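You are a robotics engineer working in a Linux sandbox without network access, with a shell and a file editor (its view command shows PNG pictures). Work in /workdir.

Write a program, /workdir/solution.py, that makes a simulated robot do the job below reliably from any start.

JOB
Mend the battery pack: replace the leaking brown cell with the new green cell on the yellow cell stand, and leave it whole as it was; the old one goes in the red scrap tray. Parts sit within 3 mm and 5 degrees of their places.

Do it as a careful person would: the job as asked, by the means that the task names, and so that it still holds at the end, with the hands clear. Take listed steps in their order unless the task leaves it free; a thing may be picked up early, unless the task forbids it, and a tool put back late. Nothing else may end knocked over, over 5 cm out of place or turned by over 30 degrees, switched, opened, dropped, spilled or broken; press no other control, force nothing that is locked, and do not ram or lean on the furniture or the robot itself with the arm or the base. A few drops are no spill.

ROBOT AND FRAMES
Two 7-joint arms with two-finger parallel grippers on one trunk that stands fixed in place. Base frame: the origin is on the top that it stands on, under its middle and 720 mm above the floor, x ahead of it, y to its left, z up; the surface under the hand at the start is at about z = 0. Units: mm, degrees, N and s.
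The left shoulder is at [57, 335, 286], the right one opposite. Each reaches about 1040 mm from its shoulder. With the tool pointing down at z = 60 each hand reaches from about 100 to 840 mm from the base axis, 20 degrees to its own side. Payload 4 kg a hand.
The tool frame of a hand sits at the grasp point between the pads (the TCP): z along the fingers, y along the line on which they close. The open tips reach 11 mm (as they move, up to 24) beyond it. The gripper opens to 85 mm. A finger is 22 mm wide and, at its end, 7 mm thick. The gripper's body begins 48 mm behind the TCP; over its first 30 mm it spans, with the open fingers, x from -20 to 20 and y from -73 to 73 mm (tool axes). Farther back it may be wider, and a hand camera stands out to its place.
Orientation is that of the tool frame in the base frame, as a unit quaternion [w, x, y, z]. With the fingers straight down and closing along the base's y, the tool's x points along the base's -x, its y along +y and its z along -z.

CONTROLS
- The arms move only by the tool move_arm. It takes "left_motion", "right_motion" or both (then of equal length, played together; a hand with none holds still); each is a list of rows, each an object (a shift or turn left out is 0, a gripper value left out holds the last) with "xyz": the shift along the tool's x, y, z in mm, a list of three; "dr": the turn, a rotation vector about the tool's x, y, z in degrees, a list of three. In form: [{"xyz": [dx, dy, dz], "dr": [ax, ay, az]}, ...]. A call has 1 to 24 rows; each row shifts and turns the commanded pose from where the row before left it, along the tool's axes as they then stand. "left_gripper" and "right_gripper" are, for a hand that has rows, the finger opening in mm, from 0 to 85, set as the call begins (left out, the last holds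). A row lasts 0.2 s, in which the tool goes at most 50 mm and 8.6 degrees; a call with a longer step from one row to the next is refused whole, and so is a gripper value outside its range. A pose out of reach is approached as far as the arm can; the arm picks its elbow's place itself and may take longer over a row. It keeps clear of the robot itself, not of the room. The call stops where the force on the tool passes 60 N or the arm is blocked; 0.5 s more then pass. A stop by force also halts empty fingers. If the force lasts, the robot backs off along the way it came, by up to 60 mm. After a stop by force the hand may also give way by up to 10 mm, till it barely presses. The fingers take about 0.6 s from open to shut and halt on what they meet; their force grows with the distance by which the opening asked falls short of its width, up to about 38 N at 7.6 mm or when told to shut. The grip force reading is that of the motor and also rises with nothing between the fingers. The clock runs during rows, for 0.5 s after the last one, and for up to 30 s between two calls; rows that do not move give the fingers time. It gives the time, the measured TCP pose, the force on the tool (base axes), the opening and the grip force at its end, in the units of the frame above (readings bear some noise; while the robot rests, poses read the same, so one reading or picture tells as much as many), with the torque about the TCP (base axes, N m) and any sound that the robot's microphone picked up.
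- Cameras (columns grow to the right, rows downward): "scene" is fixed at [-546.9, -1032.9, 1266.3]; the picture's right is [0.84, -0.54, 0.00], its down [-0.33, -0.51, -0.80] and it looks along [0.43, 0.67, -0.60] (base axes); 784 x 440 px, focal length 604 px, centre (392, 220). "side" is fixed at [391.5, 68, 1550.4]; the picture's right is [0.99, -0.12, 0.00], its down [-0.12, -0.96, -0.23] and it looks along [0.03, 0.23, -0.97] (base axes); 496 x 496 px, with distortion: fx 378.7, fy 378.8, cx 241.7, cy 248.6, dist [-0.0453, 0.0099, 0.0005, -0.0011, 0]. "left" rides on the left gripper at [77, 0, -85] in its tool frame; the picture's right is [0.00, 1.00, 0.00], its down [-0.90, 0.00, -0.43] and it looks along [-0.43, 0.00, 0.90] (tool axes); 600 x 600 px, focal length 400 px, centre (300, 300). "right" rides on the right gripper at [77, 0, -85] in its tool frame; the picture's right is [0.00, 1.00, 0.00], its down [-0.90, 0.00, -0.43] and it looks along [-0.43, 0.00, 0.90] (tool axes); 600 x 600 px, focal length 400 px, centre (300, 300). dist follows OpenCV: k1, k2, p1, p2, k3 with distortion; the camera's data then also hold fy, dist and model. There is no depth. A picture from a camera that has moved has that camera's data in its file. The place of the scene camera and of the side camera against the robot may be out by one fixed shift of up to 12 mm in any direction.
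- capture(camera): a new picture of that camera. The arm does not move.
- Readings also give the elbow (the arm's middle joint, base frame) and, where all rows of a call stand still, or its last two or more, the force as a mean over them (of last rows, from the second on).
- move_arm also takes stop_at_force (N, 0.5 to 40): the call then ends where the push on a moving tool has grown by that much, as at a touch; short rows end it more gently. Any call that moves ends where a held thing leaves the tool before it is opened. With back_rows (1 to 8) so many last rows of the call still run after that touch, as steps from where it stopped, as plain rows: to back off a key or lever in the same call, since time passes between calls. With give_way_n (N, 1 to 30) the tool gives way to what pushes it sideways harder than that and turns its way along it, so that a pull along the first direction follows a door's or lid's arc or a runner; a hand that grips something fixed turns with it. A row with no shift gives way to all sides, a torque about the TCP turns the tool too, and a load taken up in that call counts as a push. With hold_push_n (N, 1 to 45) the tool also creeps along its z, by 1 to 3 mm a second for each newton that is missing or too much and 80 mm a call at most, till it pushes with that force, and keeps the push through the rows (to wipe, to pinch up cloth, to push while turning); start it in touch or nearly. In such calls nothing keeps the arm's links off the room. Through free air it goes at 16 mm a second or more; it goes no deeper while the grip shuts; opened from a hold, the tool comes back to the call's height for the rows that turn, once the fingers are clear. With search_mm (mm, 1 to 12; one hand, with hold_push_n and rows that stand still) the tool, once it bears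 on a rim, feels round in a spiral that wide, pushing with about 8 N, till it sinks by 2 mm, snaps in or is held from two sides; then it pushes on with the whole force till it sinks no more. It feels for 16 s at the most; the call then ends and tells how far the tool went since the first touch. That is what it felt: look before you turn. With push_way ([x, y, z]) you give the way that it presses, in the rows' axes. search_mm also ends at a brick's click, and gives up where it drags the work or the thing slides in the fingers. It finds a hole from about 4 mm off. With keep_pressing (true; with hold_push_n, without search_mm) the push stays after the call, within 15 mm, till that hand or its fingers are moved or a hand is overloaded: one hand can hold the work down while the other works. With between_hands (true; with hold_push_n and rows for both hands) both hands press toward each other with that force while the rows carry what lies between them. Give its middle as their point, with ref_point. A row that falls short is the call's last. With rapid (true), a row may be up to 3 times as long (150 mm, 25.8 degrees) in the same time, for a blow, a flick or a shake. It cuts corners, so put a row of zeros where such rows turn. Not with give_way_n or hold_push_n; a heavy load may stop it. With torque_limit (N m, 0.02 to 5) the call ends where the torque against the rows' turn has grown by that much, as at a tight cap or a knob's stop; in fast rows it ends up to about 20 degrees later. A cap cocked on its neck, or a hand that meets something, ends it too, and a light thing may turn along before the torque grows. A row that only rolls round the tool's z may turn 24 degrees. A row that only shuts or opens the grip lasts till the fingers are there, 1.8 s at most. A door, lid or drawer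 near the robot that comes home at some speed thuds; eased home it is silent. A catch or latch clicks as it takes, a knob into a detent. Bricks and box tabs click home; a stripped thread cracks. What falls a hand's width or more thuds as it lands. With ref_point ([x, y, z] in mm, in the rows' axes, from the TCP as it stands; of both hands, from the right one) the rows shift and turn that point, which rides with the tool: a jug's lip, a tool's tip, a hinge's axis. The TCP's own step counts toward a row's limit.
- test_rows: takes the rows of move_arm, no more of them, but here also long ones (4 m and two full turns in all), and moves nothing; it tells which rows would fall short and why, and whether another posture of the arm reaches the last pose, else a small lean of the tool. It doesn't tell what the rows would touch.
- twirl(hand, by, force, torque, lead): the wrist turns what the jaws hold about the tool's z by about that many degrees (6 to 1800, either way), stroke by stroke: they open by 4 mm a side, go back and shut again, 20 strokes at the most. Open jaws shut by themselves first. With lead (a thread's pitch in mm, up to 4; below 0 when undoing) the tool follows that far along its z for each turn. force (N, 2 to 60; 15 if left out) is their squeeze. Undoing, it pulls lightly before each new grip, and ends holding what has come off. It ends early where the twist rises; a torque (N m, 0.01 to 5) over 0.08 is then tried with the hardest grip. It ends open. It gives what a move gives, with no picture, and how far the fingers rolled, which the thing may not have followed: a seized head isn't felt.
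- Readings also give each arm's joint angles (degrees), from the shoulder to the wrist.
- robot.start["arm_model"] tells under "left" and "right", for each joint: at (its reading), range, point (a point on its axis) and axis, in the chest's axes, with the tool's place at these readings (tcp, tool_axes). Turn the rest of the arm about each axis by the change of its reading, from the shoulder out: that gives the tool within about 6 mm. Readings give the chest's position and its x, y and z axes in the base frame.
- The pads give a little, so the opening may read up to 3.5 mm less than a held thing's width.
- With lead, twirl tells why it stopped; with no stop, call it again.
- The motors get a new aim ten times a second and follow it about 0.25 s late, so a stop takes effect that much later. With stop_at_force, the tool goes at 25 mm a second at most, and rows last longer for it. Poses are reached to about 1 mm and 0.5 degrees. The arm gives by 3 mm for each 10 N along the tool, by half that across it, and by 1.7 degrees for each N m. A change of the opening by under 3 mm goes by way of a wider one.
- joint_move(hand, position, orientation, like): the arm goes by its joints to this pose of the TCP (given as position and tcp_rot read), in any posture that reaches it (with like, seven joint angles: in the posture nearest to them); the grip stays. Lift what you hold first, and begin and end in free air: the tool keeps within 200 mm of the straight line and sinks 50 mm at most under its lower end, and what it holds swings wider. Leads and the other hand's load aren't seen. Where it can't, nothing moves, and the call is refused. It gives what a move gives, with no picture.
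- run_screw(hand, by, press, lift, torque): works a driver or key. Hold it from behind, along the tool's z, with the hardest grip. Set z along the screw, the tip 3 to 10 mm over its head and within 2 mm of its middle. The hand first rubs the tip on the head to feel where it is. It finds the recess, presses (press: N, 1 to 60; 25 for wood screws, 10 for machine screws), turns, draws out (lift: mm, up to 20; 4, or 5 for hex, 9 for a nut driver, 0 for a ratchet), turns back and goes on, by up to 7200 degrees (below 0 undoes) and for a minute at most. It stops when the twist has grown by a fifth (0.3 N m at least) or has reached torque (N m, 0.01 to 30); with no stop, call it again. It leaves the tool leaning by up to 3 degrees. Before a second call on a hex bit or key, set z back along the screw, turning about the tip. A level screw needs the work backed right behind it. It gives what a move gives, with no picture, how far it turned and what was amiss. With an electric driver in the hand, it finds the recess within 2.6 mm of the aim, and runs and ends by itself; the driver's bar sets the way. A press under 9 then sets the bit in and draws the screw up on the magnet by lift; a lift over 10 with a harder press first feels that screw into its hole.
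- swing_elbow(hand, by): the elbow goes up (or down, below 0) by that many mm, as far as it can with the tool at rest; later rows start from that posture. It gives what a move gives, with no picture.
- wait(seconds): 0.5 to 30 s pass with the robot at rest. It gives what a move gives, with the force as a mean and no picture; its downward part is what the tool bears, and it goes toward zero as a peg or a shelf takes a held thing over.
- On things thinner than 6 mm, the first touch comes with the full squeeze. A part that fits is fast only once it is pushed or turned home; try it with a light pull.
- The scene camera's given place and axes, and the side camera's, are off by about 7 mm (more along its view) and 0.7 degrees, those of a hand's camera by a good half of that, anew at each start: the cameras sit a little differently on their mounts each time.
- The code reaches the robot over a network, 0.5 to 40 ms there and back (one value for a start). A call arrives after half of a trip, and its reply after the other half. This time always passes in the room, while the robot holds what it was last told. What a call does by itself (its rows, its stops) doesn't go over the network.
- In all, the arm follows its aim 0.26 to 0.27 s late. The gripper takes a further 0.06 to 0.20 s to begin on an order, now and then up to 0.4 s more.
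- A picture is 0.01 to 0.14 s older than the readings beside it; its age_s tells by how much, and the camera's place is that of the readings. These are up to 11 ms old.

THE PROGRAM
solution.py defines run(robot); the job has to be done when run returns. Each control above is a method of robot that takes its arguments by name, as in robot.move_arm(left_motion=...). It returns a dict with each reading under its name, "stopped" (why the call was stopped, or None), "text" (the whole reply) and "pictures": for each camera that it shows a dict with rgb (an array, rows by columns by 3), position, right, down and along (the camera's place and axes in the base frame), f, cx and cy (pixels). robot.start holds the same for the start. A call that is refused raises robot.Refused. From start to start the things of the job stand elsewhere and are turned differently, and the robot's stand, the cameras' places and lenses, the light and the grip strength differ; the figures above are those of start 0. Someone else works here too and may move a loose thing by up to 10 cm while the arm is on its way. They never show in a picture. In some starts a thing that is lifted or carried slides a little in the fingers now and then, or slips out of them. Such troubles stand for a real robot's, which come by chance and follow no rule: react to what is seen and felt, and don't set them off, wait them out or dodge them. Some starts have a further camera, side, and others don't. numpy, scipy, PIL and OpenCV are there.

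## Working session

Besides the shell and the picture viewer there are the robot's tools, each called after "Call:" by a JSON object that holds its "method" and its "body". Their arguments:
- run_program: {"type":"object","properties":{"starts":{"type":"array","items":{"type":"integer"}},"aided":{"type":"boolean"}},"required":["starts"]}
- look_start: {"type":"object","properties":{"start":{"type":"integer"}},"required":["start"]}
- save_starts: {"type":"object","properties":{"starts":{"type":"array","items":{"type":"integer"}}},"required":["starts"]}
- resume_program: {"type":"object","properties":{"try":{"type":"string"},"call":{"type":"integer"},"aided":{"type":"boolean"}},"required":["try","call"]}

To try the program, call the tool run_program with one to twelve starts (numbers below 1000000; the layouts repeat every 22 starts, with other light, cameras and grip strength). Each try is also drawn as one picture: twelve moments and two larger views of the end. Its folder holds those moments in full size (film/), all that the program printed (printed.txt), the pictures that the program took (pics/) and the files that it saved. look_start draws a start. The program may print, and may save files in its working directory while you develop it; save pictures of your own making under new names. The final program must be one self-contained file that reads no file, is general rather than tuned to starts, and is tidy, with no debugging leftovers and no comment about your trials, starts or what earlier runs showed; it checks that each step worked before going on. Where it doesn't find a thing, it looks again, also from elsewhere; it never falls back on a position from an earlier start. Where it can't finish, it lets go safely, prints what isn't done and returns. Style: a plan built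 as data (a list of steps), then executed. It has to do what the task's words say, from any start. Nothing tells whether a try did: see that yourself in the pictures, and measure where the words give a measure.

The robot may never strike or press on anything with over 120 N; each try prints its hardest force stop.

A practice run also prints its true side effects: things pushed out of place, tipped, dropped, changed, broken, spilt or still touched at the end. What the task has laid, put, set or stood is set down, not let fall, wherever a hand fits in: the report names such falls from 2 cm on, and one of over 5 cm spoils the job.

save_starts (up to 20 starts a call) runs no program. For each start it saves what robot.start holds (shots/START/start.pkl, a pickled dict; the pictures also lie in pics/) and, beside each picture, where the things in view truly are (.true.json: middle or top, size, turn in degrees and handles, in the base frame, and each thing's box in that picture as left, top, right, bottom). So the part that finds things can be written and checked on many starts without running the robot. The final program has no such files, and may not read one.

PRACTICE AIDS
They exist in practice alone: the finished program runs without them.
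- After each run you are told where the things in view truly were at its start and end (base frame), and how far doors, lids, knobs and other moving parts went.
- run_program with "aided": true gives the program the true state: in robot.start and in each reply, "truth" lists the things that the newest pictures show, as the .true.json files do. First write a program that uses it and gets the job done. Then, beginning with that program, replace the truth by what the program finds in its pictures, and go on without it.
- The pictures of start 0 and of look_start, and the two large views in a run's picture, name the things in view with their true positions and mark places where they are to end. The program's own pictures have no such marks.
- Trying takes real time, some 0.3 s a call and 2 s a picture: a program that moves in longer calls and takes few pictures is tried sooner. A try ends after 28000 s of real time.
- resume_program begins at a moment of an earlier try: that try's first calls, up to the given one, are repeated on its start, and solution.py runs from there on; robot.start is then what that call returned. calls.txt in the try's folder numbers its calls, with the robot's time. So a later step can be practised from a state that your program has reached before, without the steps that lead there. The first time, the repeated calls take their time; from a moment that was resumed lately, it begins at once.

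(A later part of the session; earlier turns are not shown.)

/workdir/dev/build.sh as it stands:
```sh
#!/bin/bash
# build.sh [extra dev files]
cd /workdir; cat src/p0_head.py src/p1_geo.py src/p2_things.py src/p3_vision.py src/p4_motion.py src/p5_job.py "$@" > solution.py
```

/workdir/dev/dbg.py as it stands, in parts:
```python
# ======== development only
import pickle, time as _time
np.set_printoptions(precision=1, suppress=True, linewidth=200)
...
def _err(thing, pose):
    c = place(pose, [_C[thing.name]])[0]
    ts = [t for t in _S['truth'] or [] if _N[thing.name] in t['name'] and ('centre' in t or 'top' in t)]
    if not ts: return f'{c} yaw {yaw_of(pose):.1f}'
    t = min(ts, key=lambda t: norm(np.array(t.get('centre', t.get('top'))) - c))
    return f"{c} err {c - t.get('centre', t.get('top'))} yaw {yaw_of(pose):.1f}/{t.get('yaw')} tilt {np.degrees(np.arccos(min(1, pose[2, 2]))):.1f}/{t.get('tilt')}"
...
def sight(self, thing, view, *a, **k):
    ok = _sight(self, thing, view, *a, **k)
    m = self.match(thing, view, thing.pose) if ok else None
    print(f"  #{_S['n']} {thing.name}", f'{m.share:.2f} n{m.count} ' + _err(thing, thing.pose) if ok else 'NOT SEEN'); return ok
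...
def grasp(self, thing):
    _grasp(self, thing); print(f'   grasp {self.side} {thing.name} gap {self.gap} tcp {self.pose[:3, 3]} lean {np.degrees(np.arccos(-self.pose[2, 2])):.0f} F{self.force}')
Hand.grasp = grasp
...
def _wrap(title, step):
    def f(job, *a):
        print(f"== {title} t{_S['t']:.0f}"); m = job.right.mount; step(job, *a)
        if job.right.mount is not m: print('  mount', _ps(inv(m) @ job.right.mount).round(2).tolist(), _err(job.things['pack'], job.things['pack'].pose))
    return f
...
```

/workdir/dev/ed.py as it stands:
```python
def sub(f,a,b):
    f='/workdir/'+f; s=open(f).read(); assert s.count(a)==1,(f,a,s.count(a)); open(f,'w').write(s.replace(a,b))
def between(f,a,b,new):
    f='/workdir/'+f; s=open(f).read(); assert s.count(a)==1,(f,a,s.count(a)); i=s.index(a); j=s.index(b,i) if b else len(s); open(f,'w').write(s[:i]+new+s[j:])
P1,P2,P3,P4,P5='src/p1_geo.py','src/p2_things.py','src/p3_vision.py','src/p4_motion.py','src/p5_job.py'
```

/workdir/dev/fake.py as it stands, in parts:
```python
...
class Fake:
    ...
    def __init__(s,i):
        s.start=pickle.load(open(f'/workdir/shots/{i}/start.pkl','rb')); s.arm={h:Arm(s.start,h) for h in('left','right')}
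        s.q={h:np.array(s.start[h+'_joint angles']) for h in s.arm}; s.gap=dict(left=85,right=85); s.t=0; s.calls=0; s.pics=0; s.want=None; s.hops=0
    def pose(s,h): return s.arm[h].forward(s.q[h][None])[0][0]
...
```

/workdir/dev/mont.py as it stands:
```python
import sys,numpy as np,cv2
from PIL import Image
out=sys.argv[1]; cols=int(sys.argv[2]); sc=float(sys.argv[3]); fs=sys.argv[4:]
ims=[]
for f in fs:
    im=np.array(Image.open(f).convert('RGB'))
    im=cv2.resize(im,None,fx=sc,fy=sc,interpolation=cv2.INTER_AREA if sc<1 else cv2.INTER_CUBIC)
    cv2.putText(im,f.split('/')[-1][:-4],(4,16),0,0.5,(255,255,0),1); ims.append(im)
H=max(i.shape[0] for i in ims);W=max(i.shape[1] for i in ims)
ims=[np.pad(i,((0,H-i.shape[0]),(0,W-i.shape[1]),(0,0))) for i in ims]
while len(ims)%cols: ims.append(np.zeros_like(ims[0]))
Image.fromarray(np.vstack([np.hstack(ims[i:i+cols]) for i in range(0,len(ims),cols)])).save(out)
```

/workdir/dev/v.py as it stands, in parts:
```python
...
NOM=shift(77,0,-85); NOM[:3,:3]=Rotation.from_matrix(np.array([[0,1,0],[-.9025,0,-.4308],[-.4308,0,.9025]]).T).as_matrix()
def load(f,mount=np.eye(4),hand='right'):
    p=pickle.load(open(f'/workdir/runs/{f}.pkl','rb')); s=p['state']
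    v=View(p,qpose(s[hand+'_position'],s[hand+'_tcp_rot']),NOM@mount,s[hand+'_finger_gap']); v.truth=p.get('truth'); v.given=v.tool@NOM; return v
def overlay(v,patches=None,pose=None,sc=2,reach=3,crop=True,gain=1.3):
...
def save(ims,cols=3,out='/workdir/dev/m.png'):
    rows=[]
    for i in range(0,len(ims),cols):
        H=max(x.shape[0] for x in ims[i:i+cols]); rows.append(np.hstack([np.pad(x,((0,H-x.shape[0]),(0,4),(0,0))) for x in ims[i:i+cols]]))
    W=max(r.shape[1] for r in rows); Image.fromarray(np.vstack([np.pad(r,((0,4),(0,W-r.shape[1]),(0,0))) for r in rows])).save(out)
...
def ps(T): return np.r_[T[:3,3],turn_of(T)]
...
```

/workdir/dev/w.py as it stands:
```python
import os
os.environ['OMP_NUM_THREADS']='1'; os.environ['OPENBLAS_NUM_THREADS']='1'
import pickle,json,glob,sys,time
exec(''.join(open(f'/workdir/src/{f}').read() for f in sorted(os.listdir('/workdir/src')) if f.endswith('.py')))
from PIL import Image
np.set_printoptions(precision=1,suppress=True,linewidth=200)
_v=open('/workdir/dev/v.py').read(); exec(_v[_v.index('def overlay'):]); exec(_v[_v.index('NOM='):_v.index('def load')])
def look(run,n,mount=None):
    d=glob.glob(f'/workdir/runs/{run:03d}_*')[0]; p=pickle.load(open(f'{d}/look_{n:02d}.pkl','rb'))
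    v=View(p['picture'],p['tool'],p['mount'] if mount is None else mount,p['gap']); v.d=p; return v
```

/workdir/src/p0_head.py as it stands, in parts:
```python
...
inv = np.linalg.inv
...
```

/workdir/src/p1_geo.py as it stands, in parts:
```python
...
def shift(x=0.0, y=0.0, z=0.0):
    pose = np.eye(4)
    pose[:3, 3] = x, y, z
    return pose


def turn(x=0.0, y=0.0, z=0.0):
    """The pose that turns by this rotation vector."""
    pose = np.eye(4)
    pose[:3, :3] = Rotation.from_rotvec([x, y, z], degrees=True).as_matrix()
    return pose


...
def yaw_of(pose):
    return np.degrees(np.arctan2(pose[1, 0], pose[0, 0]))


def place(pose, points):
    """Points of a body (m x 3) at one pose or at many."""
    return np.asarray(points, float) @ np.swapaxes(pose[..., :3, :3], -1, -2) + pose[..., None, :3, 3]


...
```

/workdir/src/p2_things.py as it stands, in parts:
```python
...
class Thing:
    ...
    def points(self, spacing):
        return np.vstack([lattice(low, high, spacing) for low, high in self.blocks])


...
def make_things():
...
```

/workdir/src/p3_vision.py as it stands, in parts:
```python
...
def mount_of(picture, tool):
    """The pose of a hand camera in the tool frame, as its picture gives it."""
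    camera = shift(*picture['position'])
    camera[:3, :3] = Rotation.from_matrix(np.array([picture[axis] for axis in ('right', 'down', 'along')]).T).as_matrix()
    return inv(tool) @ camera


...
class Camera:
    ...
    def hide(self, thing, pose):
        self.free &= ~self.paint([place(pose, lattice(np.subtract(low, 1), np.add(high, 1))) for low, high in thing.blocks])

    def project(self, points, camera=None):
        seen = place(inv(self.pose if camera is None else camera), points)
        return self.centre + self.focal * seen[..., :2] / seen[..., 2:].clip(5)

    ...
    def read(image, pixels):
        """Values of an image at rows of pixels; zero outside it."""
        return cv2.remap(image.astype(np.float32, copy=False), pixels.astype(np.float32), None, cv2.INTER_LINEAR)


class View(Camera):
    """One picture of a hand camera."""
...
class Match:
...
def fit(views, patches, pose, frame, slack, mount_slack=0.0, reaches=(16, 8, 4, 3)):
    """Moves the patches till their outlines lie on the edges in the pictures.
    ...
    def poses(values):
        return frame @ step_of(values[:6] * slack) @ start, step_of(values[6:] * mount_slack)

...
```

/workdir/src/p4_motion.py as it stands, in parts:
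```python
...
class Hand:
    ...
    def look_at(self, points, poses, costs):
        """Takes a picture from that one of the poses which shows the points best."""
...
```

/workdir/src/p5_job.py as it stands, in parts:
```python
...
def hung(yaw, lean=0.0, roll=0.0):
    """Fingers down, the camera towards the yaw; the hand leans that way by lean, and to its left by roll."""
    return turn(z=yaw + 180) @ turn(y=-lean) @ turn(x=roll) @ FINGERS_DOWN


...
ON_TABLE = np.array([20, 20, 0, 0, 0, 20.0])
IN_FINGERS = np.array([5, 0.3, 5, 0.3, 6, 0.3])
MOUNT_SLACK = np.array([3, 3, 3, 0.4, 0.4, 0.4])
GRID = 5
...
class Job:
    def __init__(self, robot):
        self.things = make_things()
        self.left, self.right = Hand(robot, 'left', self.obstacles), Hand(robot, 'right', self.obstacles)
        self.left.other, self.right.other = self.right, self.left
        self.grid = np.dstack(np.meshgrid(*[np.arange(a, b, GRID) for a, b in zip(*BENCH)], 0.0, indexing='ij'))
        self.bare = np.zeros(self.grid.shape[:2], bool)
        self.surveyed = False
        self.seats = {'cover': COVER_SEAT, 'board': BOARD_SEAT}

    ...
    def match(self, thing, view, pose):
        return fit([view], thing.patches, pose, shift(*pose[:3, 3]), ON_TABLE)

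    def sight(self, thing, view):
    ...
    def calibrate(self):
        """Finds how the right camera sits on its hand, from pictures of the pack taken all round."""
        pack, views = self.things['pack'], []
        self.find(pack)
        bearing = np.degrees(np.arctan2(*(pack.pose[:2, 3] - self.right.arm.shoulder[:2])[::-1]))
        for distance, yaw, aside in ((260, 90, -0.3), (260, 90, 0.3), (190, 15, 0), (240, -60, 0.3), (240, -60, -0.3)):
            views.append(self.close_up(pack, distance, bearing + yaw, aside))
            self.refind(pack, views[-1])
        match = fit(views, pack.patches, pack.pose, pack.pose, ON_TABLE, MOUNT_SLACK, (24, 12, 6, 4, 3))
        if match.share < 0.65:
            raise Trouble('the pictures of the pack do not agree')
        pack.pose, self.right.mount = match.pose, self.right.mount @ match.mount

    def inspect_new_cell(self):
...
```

Call:
{"method": "run_program", "body": {"starts": [0], "aided": true}}

```text
start 0: the program ran to its end; ended at 84 s after 88 calls; force stops 0; side effects: none; picture: runs/020_start0/film.png
truly, at the start (base frame, mm): battery pack case middle [150.0, 48.0, 39.0], turned -106.0 degrees; green cell middle [248.0, 41.0, 33.0], turned -26.0 degrees; pack cover middle [155.0, 65.0, 61.0], turned -106.0 degrees; red scrap tray top [60.0, -170.0, 3.0], turned -90.0 degrees; leaflet middle [393.0, 160.0, 133.0], turned -93.0 degrees; yellow cell stand middle [180.0, -125.0, 10.0], turned -90.0 degrees
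truly, at the end (base frame, mm): battery pack case middle [150.0, 48.0, 39.0], turned -106.0 degrees; green cell middle [248.0, 41.0, 33.0], turned -26.0 degrees; pack cover middle [155.0, 65.0, 61.0], turned -106.0 degrees; red scrap tray top [60.0, -170.0, 3.0], turned -90.0 degrees; leaflet middle [393.0, 160.0, 133.0], turned -93.0 degrees; yellow cell stand middle [180.0, -125.0, 10.0], turned -90.0 degrees; red scrap tray middle [60.0, -170.0, 12.0], turned -90.0 degrees; blackened fuse middle [150.0, -400.0, 3.0], turned 100.0 degrees; glass fuse middle [100.0, -400.0, 3.0], turned 100.0 degrees; dusting brush middle [148.0, -515.0, 4.0], turned 10.0 degrees; parts washing cup middle [320.0, -560.0, 25.0], turned 90.0 degrees; alcohol bottle cap middle [280.0, -660.0, 117.0], turned 90.0 degrees
truly, parts that move: tool drawer slides from 0 (shut) to 280 (open) mm: 0 at the start, 0 to 0 on the way, 0 at the end
zero mean [-0.3   0.1  -0.3  -0.23  0.11 -0.26] sd [0.   0.   0.   0.   0.   0.05] diff sd [0. 0. 0.] t 6.9
0.02 mean [-0.3   0.1  -0.29 -0.23  0.11 -0.24] sd [0.   0.   0.01 0.   0.   0.03] diff sd [0.   0.   0.01] t 14.3
0.3 mean [-0.31 -0.23 -0.19 -0.22  0.11 -0.25] sd [0.44 0.46 0.16 0.03 0.   0.05] diff sd [0.19 0.37 0.23] t 21.7
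3 mean [-0.24  0.23  0.27 -0.19  0.08 -0.28] sd [0.62 0.45 0.38 0.05 0.05 0.06] diff sd [0.3  0.41 0.36] t 29.1
3x5 mean [ 0.04  0.39 -0.08 -0.18  0.07 -0.26] sd [0.58 0.49 0.51 0.06 0.06 0.05] diff sd [0.65 0.59 0.45] t 44.5
3+zeros mean [-0.08  0.07  0.26 -0.23  0.11 -0.23] sd [0.48 0.48 0.36 0.   0.   0.  ] diff sd [0.31 0.28 0.47] t 57.9
jm0 mean [ 0.   -0.18  0.2  -0.23  0.11 -0.23] sd [0.   0.04 0.   0.   0.   0.  ] diff sd [0.   0.04 0.  ] t 65.4
jm3 mean [ 0.07  0.05 -0.07 -0.23  0.11 -0.24] sd [0.29 0.28 0.35 0.   0.   0.03] diff sd [0.37 0.29 0.48] t 73.2
creep [-0.1   0.   -2.1   0.    0.    0.11] [0.2 0.1] 75.0 None
creep [-0.2   0.   -2.3  -0.   -0.   -0.11] [0.1 0.2] 76.7 None
creep [ 0.  -0.2 -2.1  0.  -0.  -0. ] [0.1 0.1] 78.4 None
creep [ 0.   0.1 -2.2  0.  -0.  -0. ] [0.3 0.3] 80.1 None
creep [-0.5 -0.9 -2.8  0.  -0.  -0. ] [-0.3 -0.5] 81.8 None
creep [ 0.   -0.3  -2.1  -0.11  0.11 -0.  ] [ 0.2 -0.3] 83.5 None
time: 83.5
left_position: [413.5, 201.7, 288.4]
left_tcp_rot: [0.001, -0.001, 1.0, 0.0]
left_ft_force: [-0.5, 0.5, -1.0]
left_mean force: [-0.03, -0.05, -0.01]
left_ft_torque: [0.0, 0.0, 0.01]
left_finger_gap: 85.1
left_finger_force: 0.1
left_joint angles: [-28.1, 22.4, -66.3, 96.7, 21.2, 74.9, 137.7]
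left_elbow: [189.5, 411.0, 674.2]
right_position: [230.2, -230.3, 198.0]
right_tcp_rot: [-0.001, 0.002, 1.0, -0.002]
right_ft_force: [-0.2, 0.3, 0.1]
right_mean force: [-0.04, 0.17, -0.6]
right_ft_torque: [-0.02, -0.01, -0.01]
right_finger_gap: 84.9
right_finger_force: 0.0
right_joint angles: [40.6, -6.8, 9.3, 135.4, 1.5, 51.5, 147.4]
right_elbow: [28.2, -366.0, 707.4]
right joints allow a turn about the tool's z of: [330.0, -30.0]
chest position: [-0.1, -0.0, 285.7]
chest axes: [[1.0, 0.0, 0.0], [0.0, 1.0, 0.0], [0.0, 0.0, 1.0]]
```

```bash
cd /workdir; cat > dev/t.py <<'E'
exec(open('/workdir/dev/w.py').read())
ims=[]
for i,h in ((8,'left'),(4,'left'),(0,'left'),(1,'left'),(7,'right'),(8,'right'),(3,'left'),(5,'left')):
    s=pickle.load(open(f'shots/{i}/start.pkl','rb')); w,x,y,z=s[h+'_tcp_rot']; T=shift(*s[h+'_position']); T[:3,:3]=Rotation.from_quat([x,y,z,w]).as_matrix()
    p=s['pictures'][h]; v=View(p,T,NOM,85); im=cv2.resize((v.rgb*1.3).clip(0,255).astype(np.uint8),None,fx=2,fy=2)
    print(i,h,ps(inv(NOM)@mount_of(p,T)),p['f'],p['cx'],p['cy'],[k for k in p if k not in('rgb',)])
    for sd in(-1,1):
        P=v.project(place(T,[(x,sd*y,z) for x,y,z in [(11,42.5,-26),(11,42.5,11),(-11,42.5,11),(-11,42.5,-26)]]))
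        cv2.polylines(im,[((P+.5)*2).astype(np.int32)],True,(0,255,255),1)
    cv2.putText(im,f'{i}{h}',(70,720),0,1,(255,0,0),2)
    ims.append(np.hstack([im[680:1000,60:360],im[680:1000,840:1140]]))
save(ims,2)
E
python dev/t.py; grep -h "left check\|mount" runs/019*/printed.txt
```

```text
8 left [ 1.   2.1  4.5  0.1 -0.1 -0. ] 399.8 300.0 300.0 ['position', 'right', 'down', 'along', 'f', 'cx', 'cy', 'age_s']
4 left [-1.5  0.6 -0.5  0.1 -0.  -0. ] 399.8 300.0 300.0 ['position', 'right', 'down', 'along', 'f', 'cx', 'cy', 'age_s']
0 left [ 0.7 -0.8 -1.1  0.1 -0.   0. ] 399.8 300.0 300.0 ['position', 'right', 'down', 'along', 'f', 'cx', 'cy', 'age_s']
1 left [-1.2 -0.6 -0.8  0.   0.  -0.1] 399.8 300.0 300.0 ['position', 'right', 'down', 'along', 'f', 'cx', 'cy', 'age_s']
7 right [0.3 1.8 0.7 0.1 0.  0.1] 399.8 300.0 300.0 ['position', 'right', 'down', 'along', 'f', 'cx', 'cy', 'age_s']
8 right [ 1.7  0.9  0.1  0.  -0.  -0. ] 399.8 300.0 300.0 ['position', 'right', 'down', 'along', 'f', 'cx', 'cy', 'age_s']
3 left [ 0.6 -0.3 -0.7  0.   0.1 -0.1] 399.8 300.0 300.0 ['position', 'right', 'down', 'along', 'f', 'cx', 'cy', 'age_s']
5 left [-1.6  0.8 -0.4  0.1  0.1 -0. ] 399.8 300.0 300.0 ['position', 'right', 'down', 'along', 'f', 'cx', 'cy', 'age_s']
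  mount [-3.55, 2.78, 1.78, -0.07, 0.02, -0.1] [132.   31.5  61. ] err [-0.   0.5  0. ] yaw -111.3/-111.0 tilt 0.0/0
   left check 0.8705035971223022 363 [-2.   1.7  0.9  0.3  0.5  0.3]
  mount [-4.41, 1.77, 0.94, -0.02, -0.54, 0.11] [174.  187.1  61. ] err [-0.   0.1 -0. ] yaw -87.8/-88.0 tilt 0.0/0
   left check 0.9875 237 [ 0.1  3.6  7.8 -0.   0.1  0.2]
  mount [0.06, -2.23, 3.87, 0.18, -0.08, -0.14] [ 99.6 216.9  61. ] err [ 0.6 -0.1 -0. ] yaw -15.4/-15.0 tilt 0.0/0
   left check 0.7851002865329513 274 [-2.4  1.3 -8.6 -0.4  1.6  0.4]
   left check 0.7705382436260623 272 [-1.7  1.1 -8.5 -0.4  1.5  0.4]
  mount [2.42, -1.78, -0.25, 0.06, -0.57, -0.01] [120.9  61.4  61. ] err [-0.1  0.4 -0. ] yaw -88.3/-88.0 tilt 0.0/0
   left check 0.7927710843373494 329 [ 3.3 -3.8 -2.5  0.1  0.2 -0. ]
  mount [0.17, -2.39, -5.0, 0.07, 0.28, -0.01] [132.3  72.   61. ] err [ 0.3  0.  -0. ] yaw -45.1/-45.0 tilt 0.0/0
   left check 0.9916666666666667 238 [ -2.5  -3.4 -14.2  -0.4  -0.2   0.3]
   left check 0.9875 237 [ -2.7  -3.9 -14.3  -0.4  -0.2   0.2]
   left check 0.9875 237 [ -2.5  -3.5 -14.   -0.5  -0.2   0.3]
```

View /workdir/dev/m.png

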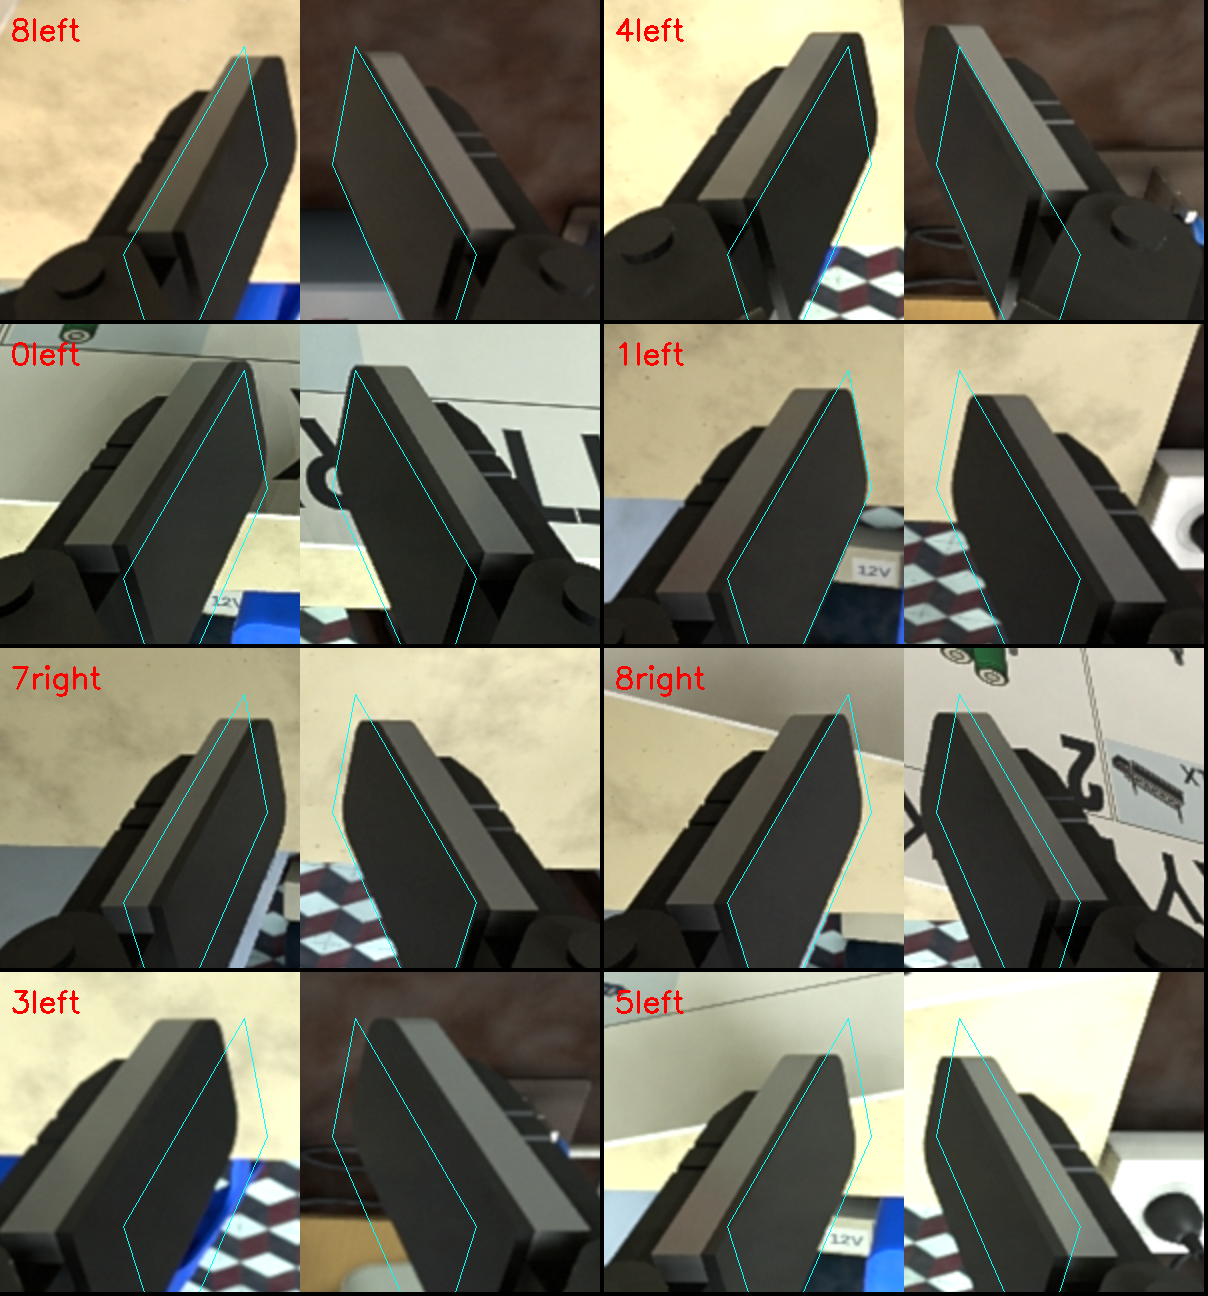

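```bash
cd /workdir; cat > dev/tr.py <<'E'
import pickle,glob,sys,numpy as np
np.set_printoptions(precision=0,suppress=True)
for d in sys.argv[1:]:
    last={}
    for f in sorted(glob.glob(f'/workdir/runs/{d}/look_*.pkl')):
        p=pickle.load(open(f,'rb'))
        for t in p['truth'] or []:
            n=t['name']
            if 'centre' not in t or n not in('pack cover','blue contact board','red scrap tray','yellow cell stand','leaflet','battery pack case') and not(n=='green cell' and abs(t['centre'][2]-37)>2): continue
            c=np.array(t['centre'])
            if n in last and np.abs(c-last[n][0]).max()>12 and c[2]<45 and last[n][0][2]<45: print(d,n,last[n][1],last[n][0],'->',f[-6:-4],c,'tool',p['tool'][:3,3])
            last[n]=(c,f[-6:-4])
E
python dev/tr.py 018_start0 019_start{1,3,4,5,7,8}; grep -A3 "set the cover aside\|fit the cover t" runs/019_start{1,3,5}/printed.txt | grep "cover" | cut -c1-170 | head -30; python dev/mont.py dev/m.png 3 0.55 runs/018_start0/film/0[5-9]*.png runs/018_start0/film/10*.png
```

```text
018_start0 pack cover 20 [ 331. -198.   31.] -> 21 [ 259. -184.   31.] tool [ 330. -200.  101.]
runs/019_start1/printed.txt:== set the cover aside t108
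runs/019_start1/printed.txt-  #11 held cover 0.78 n111 d [ 1.1  0.2 -0.1 -0.  -0.3  0. ] [ 79.1 175.   75.8] err [-0.9 -0.  -0.2] yaw -150.2/-150.0 tilt 0.2/0
runs/019_start1/printed.txt:== fit the cover t263
runs/019_start1/printed.txt-  #23 cover 0.98 n235 [ 80.  174.4  31. ] err [-0.  -0.6  0. ] yaw -150.1/-150.0 tilt 0.0/0
runs/019_start1/printed.txt-   grasp right cover gap 41.9 tcp [ 97.  184.   57.1] lean 0 F[-0.   0.   0.2]
runs/019_start1/printed.txt-  #24 held cover 0.92 n134 d [-0.5 -0.3 -0.   0.1 -0.1  0.1] [216.2  -0.9 133.2] err [ 0.2 -0.9  0.2] yaw -111.8/-112.0 tilt 0.3/0
runs/019_start1/printed.txt:== fit the cover t291
runs/019_start1/printed.txt-  #25 held cover 0.91 n132 d [ 0.   0.  -0.   0.1 -0.  -0. ] [215.9  -1.1 132.4] err [-0.1 -1.1 -0.6] yaw -111.4/-111.0 tilt 0.2/0
runs/019_start1/printed.txt:== fit the cover t304
runs/019_start1/printed.txt-  #26 held cover 0.97 n141 d [-0.1 -0.   0.  -0.1  0.1 -0.2] [ 58.1  91.8 162.4] err [ 0.1 -0.2 -0.6] yaw -111.3/-111.0 tilt 0.1/0
runs/019_start1/printed.txt-fit the cover: the case is not where it was
runs/019_start3/printed.txt:== set the cover aside t94
runs/019_start3/printed.txt-  #11 held cover 0.95 n100 d [ 4.4  0.1 -6.4  0.   0.7 -0.1] [ 356.8 -200.1   82.9] err [ 1.8 -0.1  6.9] yaw -179.8/-180.0 tilt 0.7/0
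runs/019_start3/printed.txt:== fit the cover t238
runs/019_start3/printed.txt-  #21 cover 1.00 n240 [ 354.8 -200.2   31. ] err [ 0.8 -0.2  0. ] yaw -179.9/-180.0 tilt 0.0/0
runs/019_start3/printed.txt-   grasp right cover gap 41.9 tcp [ 354.1 -200.2   57.4] lean 0 F[-0.1  0.1  0.2]
runs/019_start3/printed.txt-  #22 held cover 0.93 n169 d [-0.3  0.3  0.   0.1  0.1  0. ] [264.7 161.1 133.3] err [0.7 0.1 0.3] yaw -88.1/-88.0 tilt 0.1/0
runs/019_start3/printed.txt:== fit the cover t275
runs/019_start3/printed.txt-  #23 held cover 0.91 n162 d [-0.6 -0.   0.2 -0.   0.1  0. ] [264.2 160.2 132.4] err [ 0.2 -0.8 -0.6] yaw -88.1/-88.0 tilt 0.2/0
runs/019_start5/printed.txt:== set the cover aside t90
runs/019_start5/printed.txt-  #11 held cover 0.87 n164 d [-4.6 -2.8  0.5  0.1 -0.2  0. ] [233.3  54.9  75.2] err [ 3.3  4.9 -0.8] yaw -89.9/-90.0 tilt 0.3/0
runs/019_start5/printed.txt:== fit the cover t261
runs/019_start5/printed.txt-  #22 cover 0.86 n207 [226.6  45.2  31. ] err [0.6 0.2 0. ] yaw -89.7/-90.0 tilt 0.0/0
runs/019_start5/printed.txt-   grasp right cover gap 42.1 tcp [226.1  65.7  57.1] lean 0 F[ 0.2 -0.2  0.2]
runs/019_start5/printed.txt-  #23 held cover 0.80 n121 d [-0.5 -0.1  0.2  0.1  0.4  0.1] [211.2  34.3 132.9] err [ 0.2  0.3 -0.1] yaw -88.6/-88.0 tilt 0.2/0
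```

View /workdir/dev/m.png

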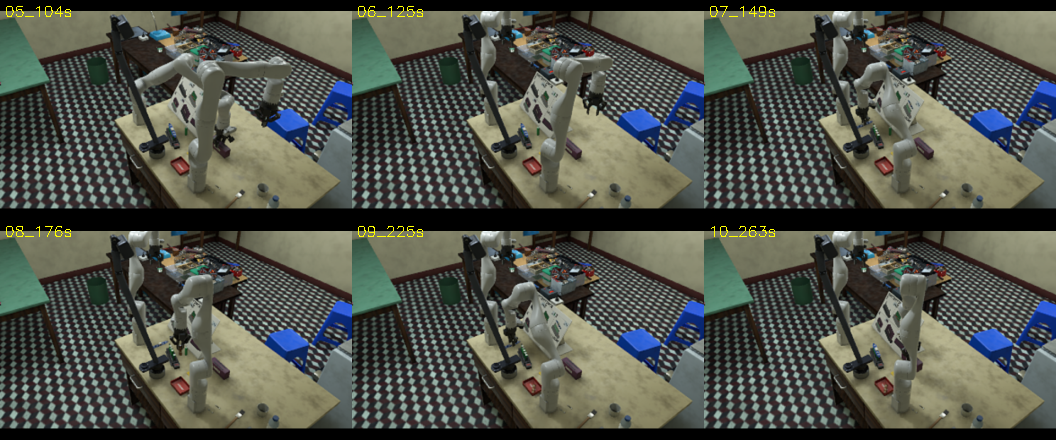

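```bash
cd /workdir; cat >> dev/w.py <<'E'
def lk(d,n,mount=None):
    p=pickle.load(open(f'/workdir/runs/{d}/look_{n:02d}.pkl','rb'))
    v=View(p['picture'],p['tool'],p['mount'] if mount is None else mount,p['gap']); v.d=p; return v
E
cat > dev/t.py <<'E'
exec(open('/workdir/dev/w.py').read())
T=make_things(); ims=[]
for d,n in (('019_start1',24),('019_start1',26),('019_start5',23),('019_start5',18),('019_start5',16),('019_start3',18)):
    v=lk(d,n); t=T[v.d['load']]; P=v.tool@v.d['hold']
    a=overlay(v,t.patches,P,1,crop=False); v.hide(t,P); b=overlay(v,T['case'].patches,v.d['poses']['case'],1,crop=False)
    base=overlay(v,sc=1); ims.append(np.where((a!=base).any(2,keepdims=True),a,b))
save(ims,3)
E
python dev/t.py
```

```text
(no output)
```

View /workdir/dev/m.png

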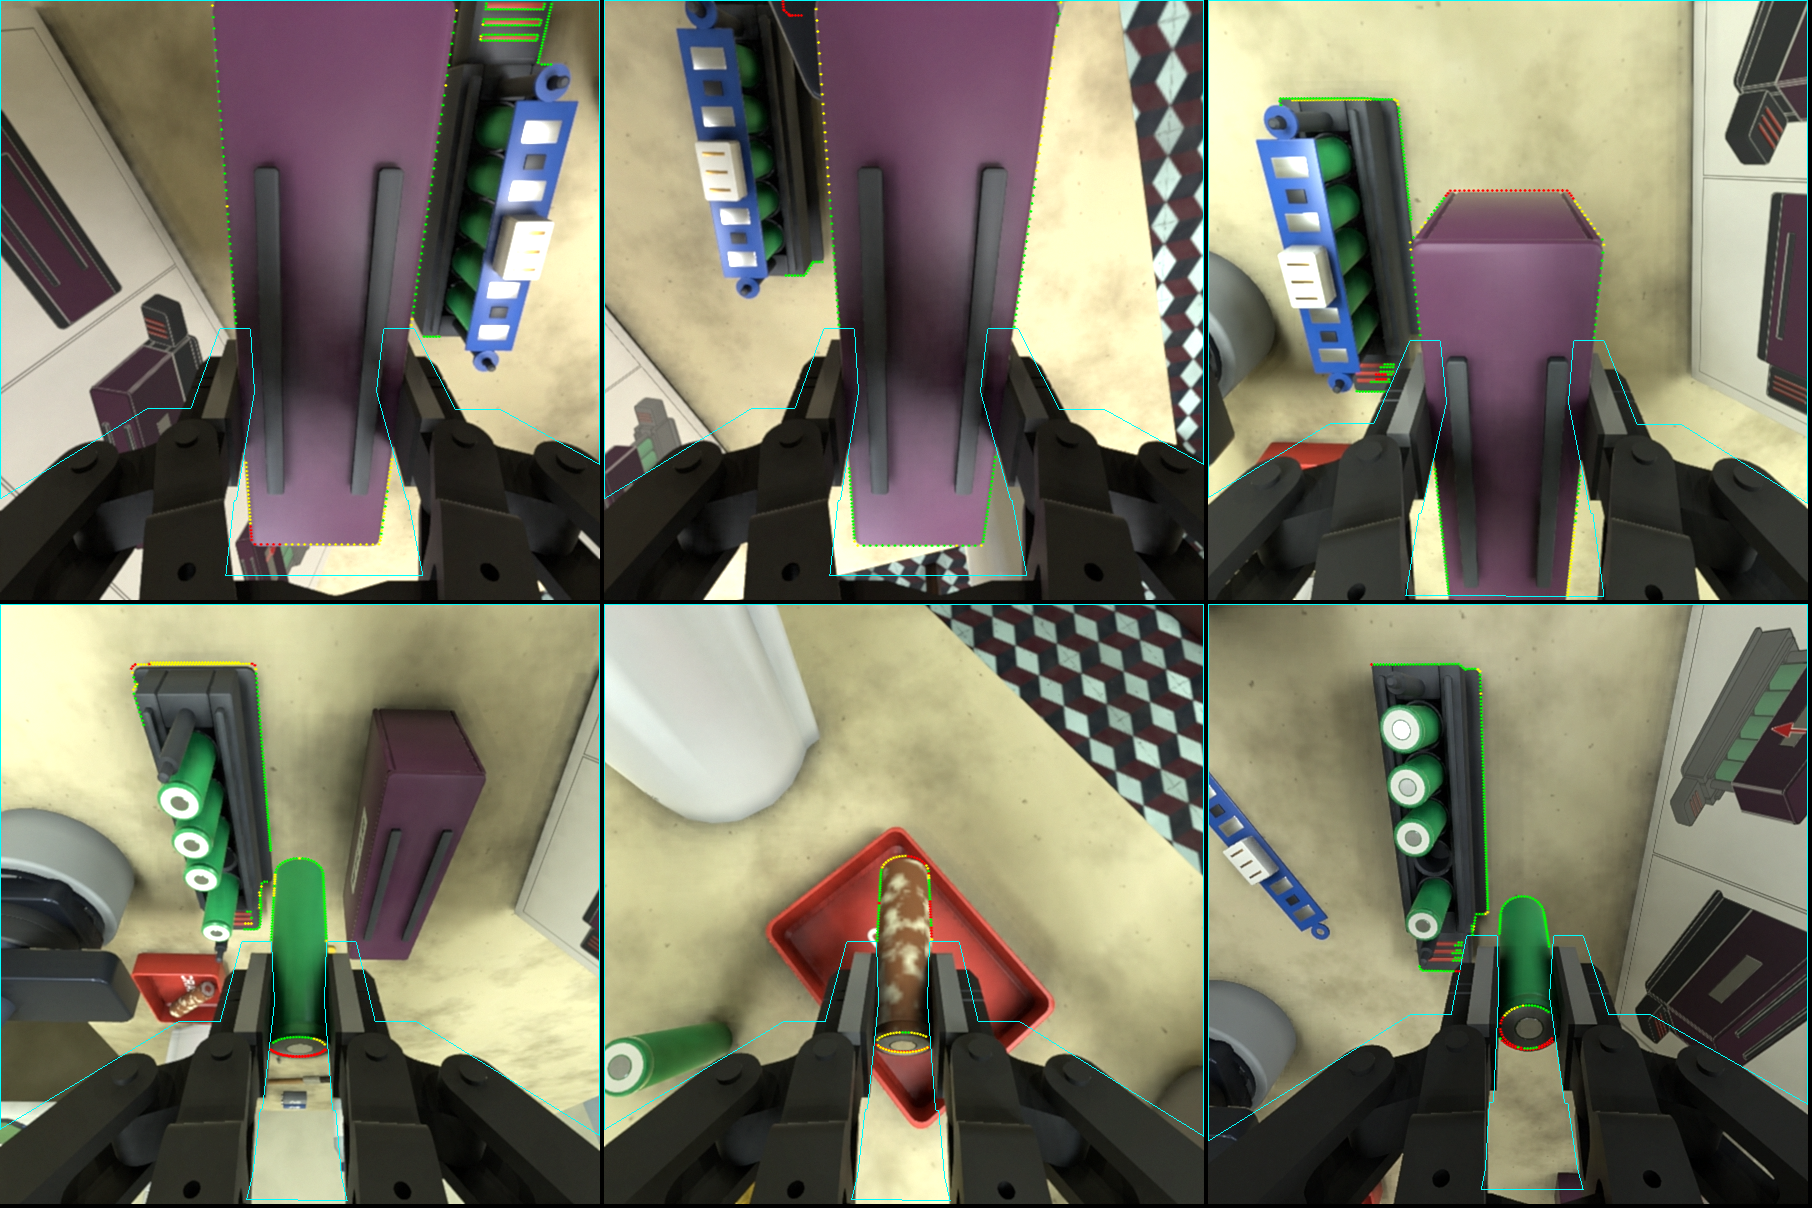

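```bash
cd /workdir; python - <<'E'
exec(open('/workdir/dev/ed.py').read())
sub(P5,"""        return fit([view], thing.patches, pose, shift(*pose[:3, 3]), ON_TABLE)
""","""        match = fit([view], thing.patches, pose, shift(*pose[:3, 3]), ON_TABLE if self.calibrated else NEAR_TABLE)
        match.pose[2, 3] = pose[2, 3]
        return match
""")
sub(P5,"MOUNT_SLACK = np.array([3, 3, 3, 0.4, 0.4, 0.4])","NEAR_TABLE = np.array([20, 20, 3, 0, 0, 20.0])\nMOUNT_SLACK = np.array([3, 3, 5, 0.3, 0.3, 0.3])")
sub(P5,"        self.surveyed = False\n","        self.surveyed = self.calibrated = False\n")
sub(P5,"        pack.pose, self.right.mount = match.pose, self.right.mount @ match.mount\n","        pack.pose, self.right.mount, self.calibrated = match.pose, self.right.mount @ match.mount, True\n")
sub(P5,"(24, 12, 6, 4, 3))\n        if match.share < 0.65","(32, 20, 12, 6, 4, 3))\n        if match.share < 0.65")
s=open('/workdir/dev/dbg.py').read()
s=s.replace("import pickle, time as _time","import pickle, time as _time, builtins\n_LOG = open('log.txt', 'w')\ndef print(*a):\n    builtins.print(*a, file=_LOG, flush=True)\n    if not str(a[0]).startswith((' ', '==')): builtins.print(*a)")
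s=s.replace("np.arccos(-self.pose[2, 2])","np.arccos(min(1, -self.pose[2, 2]))")
s=s.replace("""_err(job.things['pack'], job.things['pack'].pose))""","""_err(job.things['pack'], job.things['pack'].pose))""")
open('/workdir/dev/dbg.py','w').write(s)
E
cat > dev/x2.py <<'E'
def ends(job):
    cell=job.things['new cell']; y=yaw_of(cell.pose@turn(y=-90))
    for d in (0,180):
      for lean in (0,20):
        pts=place(cell.pose,cell.points(20)); poses=[]
        for dist in (150,180,220):
          for sw in (0,-25,25):
            tool=hung(y+d+sw,lean); seen=place(tool@job.right.mount,[np.array((0,-.15,1))*dist])[0]; poses.append(shift(*(pts.mean(0)-seen))@tool)
        try: v=job.right.look_at(pts,np.array(poses),np.arange(9)*3.); job.sight(cell,v)
        except Trouble as e: print(e)
PLAN=PLAN[:4]+[('ends',ends)]
E
dev/build.sh dev/dbg.py dev/x2.py
```

```text
(no output)
```

Call:
{"method": "run_program", "body": {"starts": [2,12], "aided": true}}

```text
start 2: the program ran to its end; ended at 61 s after 35 calls; force stops 0; side effects: none; picture: runs/021_start2/film.png
truly, at the start (base frame, mm): battery pack case middle [171.0, 113.0, 39.0], turned -45.0 degrees; green cell middle [285.0, -137.0, 9.0], turned -153.0 degrees; pack cover middle [159.0, 125.0, 61.0], turned -45.0 degrees; red scrap tray top [60.0, -170.0, 3.0], turned -90.0 degrees; leaflet middle [401.0, 191.0, 133.0], turned -95.0 degrees; yellow cell stand middle [233.0, -94.0, 10.0], turned -61.0 degrees; soldering station plug middle [774.0, 500.0, 20.0], turned 90.0 degrees; soldering station cord middle [818.0, 516.0, 38.0]; soldering station switch middle [764.0, 669.0, 47.0], slid to 0.0 (shut 0.0, open 8.0); soldering station middle [788.0, 635.0, 12.0], turned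 -180.0 degrees
truly, at the end (base frame, mm): battery pack case middle [171.0, 113.0, 39.0], turned -45.0 degrees; green cell middle [285.0, -137.0, 9.0], turned -153.0 degrees; pack cover middle [159.0, 125.0, 61.0], turned -45.0 degrees; red scrap tray top [60.0, -170.0, 3.0], turned -90.0 degrees; yellow cell stand middle [233.0, -94.0, 10.0], turned -61.0 degrees; red scrap tray middle [60.0, -170.0, 12.0], turned -90.0 degrees; blackened fuse middle [150.0, -400.0, 3.0], turned 100.0 degrees; glass fuse middle [100.0, -400.0, 3.0], turned 100.0 degrees; leaflet middle [401.0, 191.0, 133.0], turned -95.0 degrees; dusting brush middle [148.0, -515.0, 4.0], turned 10.0 degrees; parts washing cup middle [320.0, -560.0, 25.0], turned 90.0 degrees; spares drawer middle [56.0, 120.0, -164.0], slid to 0.0 (shut 0.0, open 280.0); tool drawer middle [56.0, -440.0, -164.0], slid to 0.0 (shut 0.0, open 280.0)
truly, parts that move: soldering station switch slides from 0 (shut) to 8 (open) mm: 0 at the start, 0 to 0 on the way, 0 at the end; spares drawer slides from 0 (shut) to 280 (open) mm: 0 at the start, 0 to 0 on the way, 0 at the end; tool drawer slides from 0 (shut) to 280 (open) mm: 0 at the start, 0 to 0 on the way, 0 at the end
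The pack is mended.

start 12: the program ran to its end; ended at 56 s after 34 calls; force stops 0; side effects: none; picture: runs/021_start12/film.png
truly, at the start (base frame, mm): battery pack case middle [150.0, 110.0, 39.0], turned -73.0 degrees; green cell middle [103.0, -68.0, 9.0], turned -108.0 degrees; pack cover middle [145.0, 127.0, 61.0], turned -73.0 degrees; red scrap tray top [60.0, -170.0, 3.0], turned -90.0 degrees; leaflet middle [326.0, 136.0, 133.0], turned -91.0 degrees; yellow cell stand middle [157.0, -112.0, 10.0], turned -111.0 degrees; soldering station plug middle [774.0, 500.0, 20.0], turned 90.0 degrees; soldering station cord middle [818.0, 516.0, 38.0]; soldering station middle [788.0, 635.0, 12.0], turned -180.0 degrees; soldering heat dial middle [808.0, 667.0, 48.0], turned to 0.0 degrees (shut 0.0, open 120.0); red scrap tray middle [60.0, -170.0, 12.0], turned -90.0 degrees
truly, at the end (base frame, mm): battery pack case middle [150.0, 110.0, 39.0], turned -73.0 degrees; green cell middle [103.0, -68.0, 9.0], turned -108.0 degrees; pack cover middle [145.0, 127.0, 61.0], turned -73.0 degrees; red scrap tray top [60.0, -170.0, 3.0], turned -90.0 degrees; yellow cell stand middle [157.0, -112.0, 10.0], turned -111.0 degrees; red scrap tray middle [60.0, -170.0, 12.0], turned -90.0 degrees; leaflet middle [326.0, 136.0, 133.0], turned -91.0 degrees; spares drawer middle [56.0, 120.0, -164.0], slid to 0.0 (shut 0.0, open 280.0); glass fuse middle [100.0, -400.0, 3.0], turned 100.0 degrees; blackened fuse middle [150.0, -400.0, 3.0], turned 100.0 degrees; tool drawer middle [56.0, -440.0, -164.0], slid to 0.0 (shut 0.0, open 280.0)
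truly, parts that move: soldering heat dial turns from 0 (shut) to 120 (open) degrees: 0 at the start, 0 to 0 on the way, 0 at the end; spares drawer slides from 0 (shut) to 280 (open) mm: 0 at the start, 0 to 0 on the way, 0 at the end; tool drawer slides from 0 (shut) to 280 (open) mm: 0 at the start, 0 to 0 on the way, 0 at the end
The pack is mended.
```

```bash
cd /workdir; cat runs/021_start*/log.txt | cut -c1-150; cat > dev/t.py <<'E'
exec(open('/workdir/dev/w.py').read())
T=make_things(); ims=[]
for d in ('021_start2','021_start12'):
  fs=sorted(glob.glob(f'runs/{d}/look_*.pkl'))
  for f in fs[-5:]:
    v=lk(d,int(f[-6:-4])); c=v.project(place(v.d['poses']['new cell'],[(0,0,32)]))[0].astype(int)
    im=np.pad(v.rgb,((120,120),(120,120),(0,0)))[c[1]:c[1]+240,c[0]:c[0]+240]; ims.append(cv2.resize(im.clip(0,255).astype(np.uint8),None,fx=1.5,fy=1.5,interpolation=cv2.INTER_CUBIC))
save(ims,5)
E
python dev/t.py
```

```text
== raise the hands t0
== find the things on the bench t7
  #1 leaflet 0.96 n269 [332.5 135.4 130.8] err [ 6.5 -0.6 -2.2] yaw -0.5/-91.0 tilt 28.8/0
  #1 pack 0.76 n167 [146.4 125.3  61. ] err [ 1.4 -1.7  0. ] yaw -72.5/-73.0 tilt 0.0/0
  #1 tray 1.00 n127 [  62.6 -171.9    3. ] err [ 2.6 -1.9 -0. ] yaw 90.1/-90.0 tilt 0.0/None
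  #1 new cell 0.96 n47 [107.4 -70.6   9. ] err [ 4.4 -2.6  0. ] yaw -17.6/-108.0 tilt 90.0/90
  #1 stand 1.00 n61 [ 160.8 -115.4   10. ] err [ 3.8 -3.4 -0. ] yaw 69.0/-111.0 tilt 0.0/0
== calibrate the hand camera t13
  #3 pack 0.99 n358 [146.6 125.3  61. ] err [ 1.6 -1.7  0. ] yaw -72.8/-73.0 tilt 0.0/0
  #4 pack 0.74 n321 [145.8 125.3  61. ] err [ 0.8 -1.7  0. ] yaw -72.7/-73.0 tilt 0.0/0
  #5 pack 0.99 n205 [144.2 125.3  61. ] err [-0.8 -1.7  0. ] yaw -72.7/-73.0 tilt 0.0/0
  #6 pack 0.98 n297 [144.1 127.9  61. ] err [-0.9  0.9  0. ] yaw -72.8/-73.0 tilt 0.0/0
  #7 pack 0.98 n440 [143.5 127.8  61. ] err [-1.5  0.8  0. ] yaw -72.7/-73.0 tilt 0.0/0
  mount [1.23, -0.82, -1.16, 0.02, 0.0, 0.27] [145.3 126.9  61. ] err [ 0.3 -0.1  0. ] yaw -73.0/-73.0 tilt 0.0/0
== look at the new cell t34
  #8 new cell 0.95 n87 [102.9 -67.7   9. ] err [-0.1  0.3  0. ] yaw -18.0/-108.0 tilt 90.0/90
  #9 new cell 0.98 n119 [102.6 -67.9   9. ] err [-0.4  0.1  0. ] yaw -18.0/-108.0 tilt 90.0/90
  #10 new cell 0.86 n117 [103.4 -67.9   9. ] err [0.4 0.1 0. ] yaw 161.9/-108.0 tilt 90.0/90
  #11 new cell 0.98 n144 [103.7 -67.7   9. ] err [0.7 0.3 0. ] yaw 162.1/-108.0 tilt 90.0/90
  #12 new cell 0.82 n143 [103.4 -67.7   9. ] err [0.4 0.3 0. ] yaw 162.2/-108.0 tilt 90.0/90
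The pack is mended.
== raise the hands t0
== find the things on the bench t8
  #1 leaflet 0.91 n233 [406.1 191.9 130.8] err [ 5.1  0.9 -2.2] yaw -5.0/-95.0 tilt 28.8/0
  #1 pack 0.71 n152 [158.7 126.1  61. ] err [-0.3  1.1 -0. ] yaw -45.0/-45.0 tilt 0.0/0
  #1 tray 1.00 n127 [  59.  -169.4    3. ] err [-1.   0.6  0. ] yaw 89.9/-90.0 tilt 0.0/None
  #1 new cell 1.00 n40 [ 284.3 -136.7    9. ] err [-0.7  0.3  0. ] yaw -62.7/-153.0 tilt 90.0/90
  #1 stand 0.98 n54 [233.4 -94.3  10. ] err [ 0.4 -0.3  0. ] yaw 29.2/-61.0 tilt 0.0/0
== calibrate the hand camera t15
  #3 pack 0.98 n322 [157.9 124.7  61. ] err [-1.1 -0.3 -0. ] yaw -45.1/-45.0 tilt 0.0/0
  #4 pack 0.73 n307 [158.6 124.6  61. ] err [-0.4 -0.4 -0. ] yaw -45.2/-45.0 tilt 0.0/0
  #5 pack 0.98 n316 [157.5 125.   61. ] err [-1.5  0.  -0. ] yaw -45.2/-45.0 tilt 0.0/0
  #6 pack 0.97 n362 [159.2 125.7  61. ] err [ 0.2  0.7 -0. ] yaw -45.2/-45.0 tilt 0.0/0
  #7 pack 0.98 n447 [159.2 125.7  61. ] err [ 0.2  0.7 -0. ] yaw -45.1/-45.0 tilt 0.0/0
  mount [2.31, -0.26, 0.34, -0.13, -0.38, -0.28] [158.8 125.   61. ] err [-0.2 -0.  -0. ] yaw -45.0/-45.0 tilt 0.0/0
== look at the new cell t35
  #8 new cell 1.00 n116 [ 284.4 -137.4    9. ] err [-0.6 -0.4  0. ] yaw -62.8/-153.0 tilt 90.0/90
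  #9 new cell 0.90 n131 [ 284.1 -136.9    9. ] err [-0.9  0.1  0. ] yaw -62.6/-153.0 tilt 90.0/90
  #10 new cell 0.81 n140 [ 284.2 -137.     9. ] err [-0.8  0.   0. ] yaw -62.8/-153.0 tilt 90.0/90
  #11 new cell 0.99 n144 [ 285.  -137.9    9. ] err [-0.  -0.9  0. ] yaw -62.8/-153.0 tilt 90.0/90
  #12 new cell 0.91 n124 [ 284.8 -137.2    9. ] err [-0.2 -0.2  0. ] yaw -62.4/-153.0 tilt 90.0/90
The pack is mended.
```

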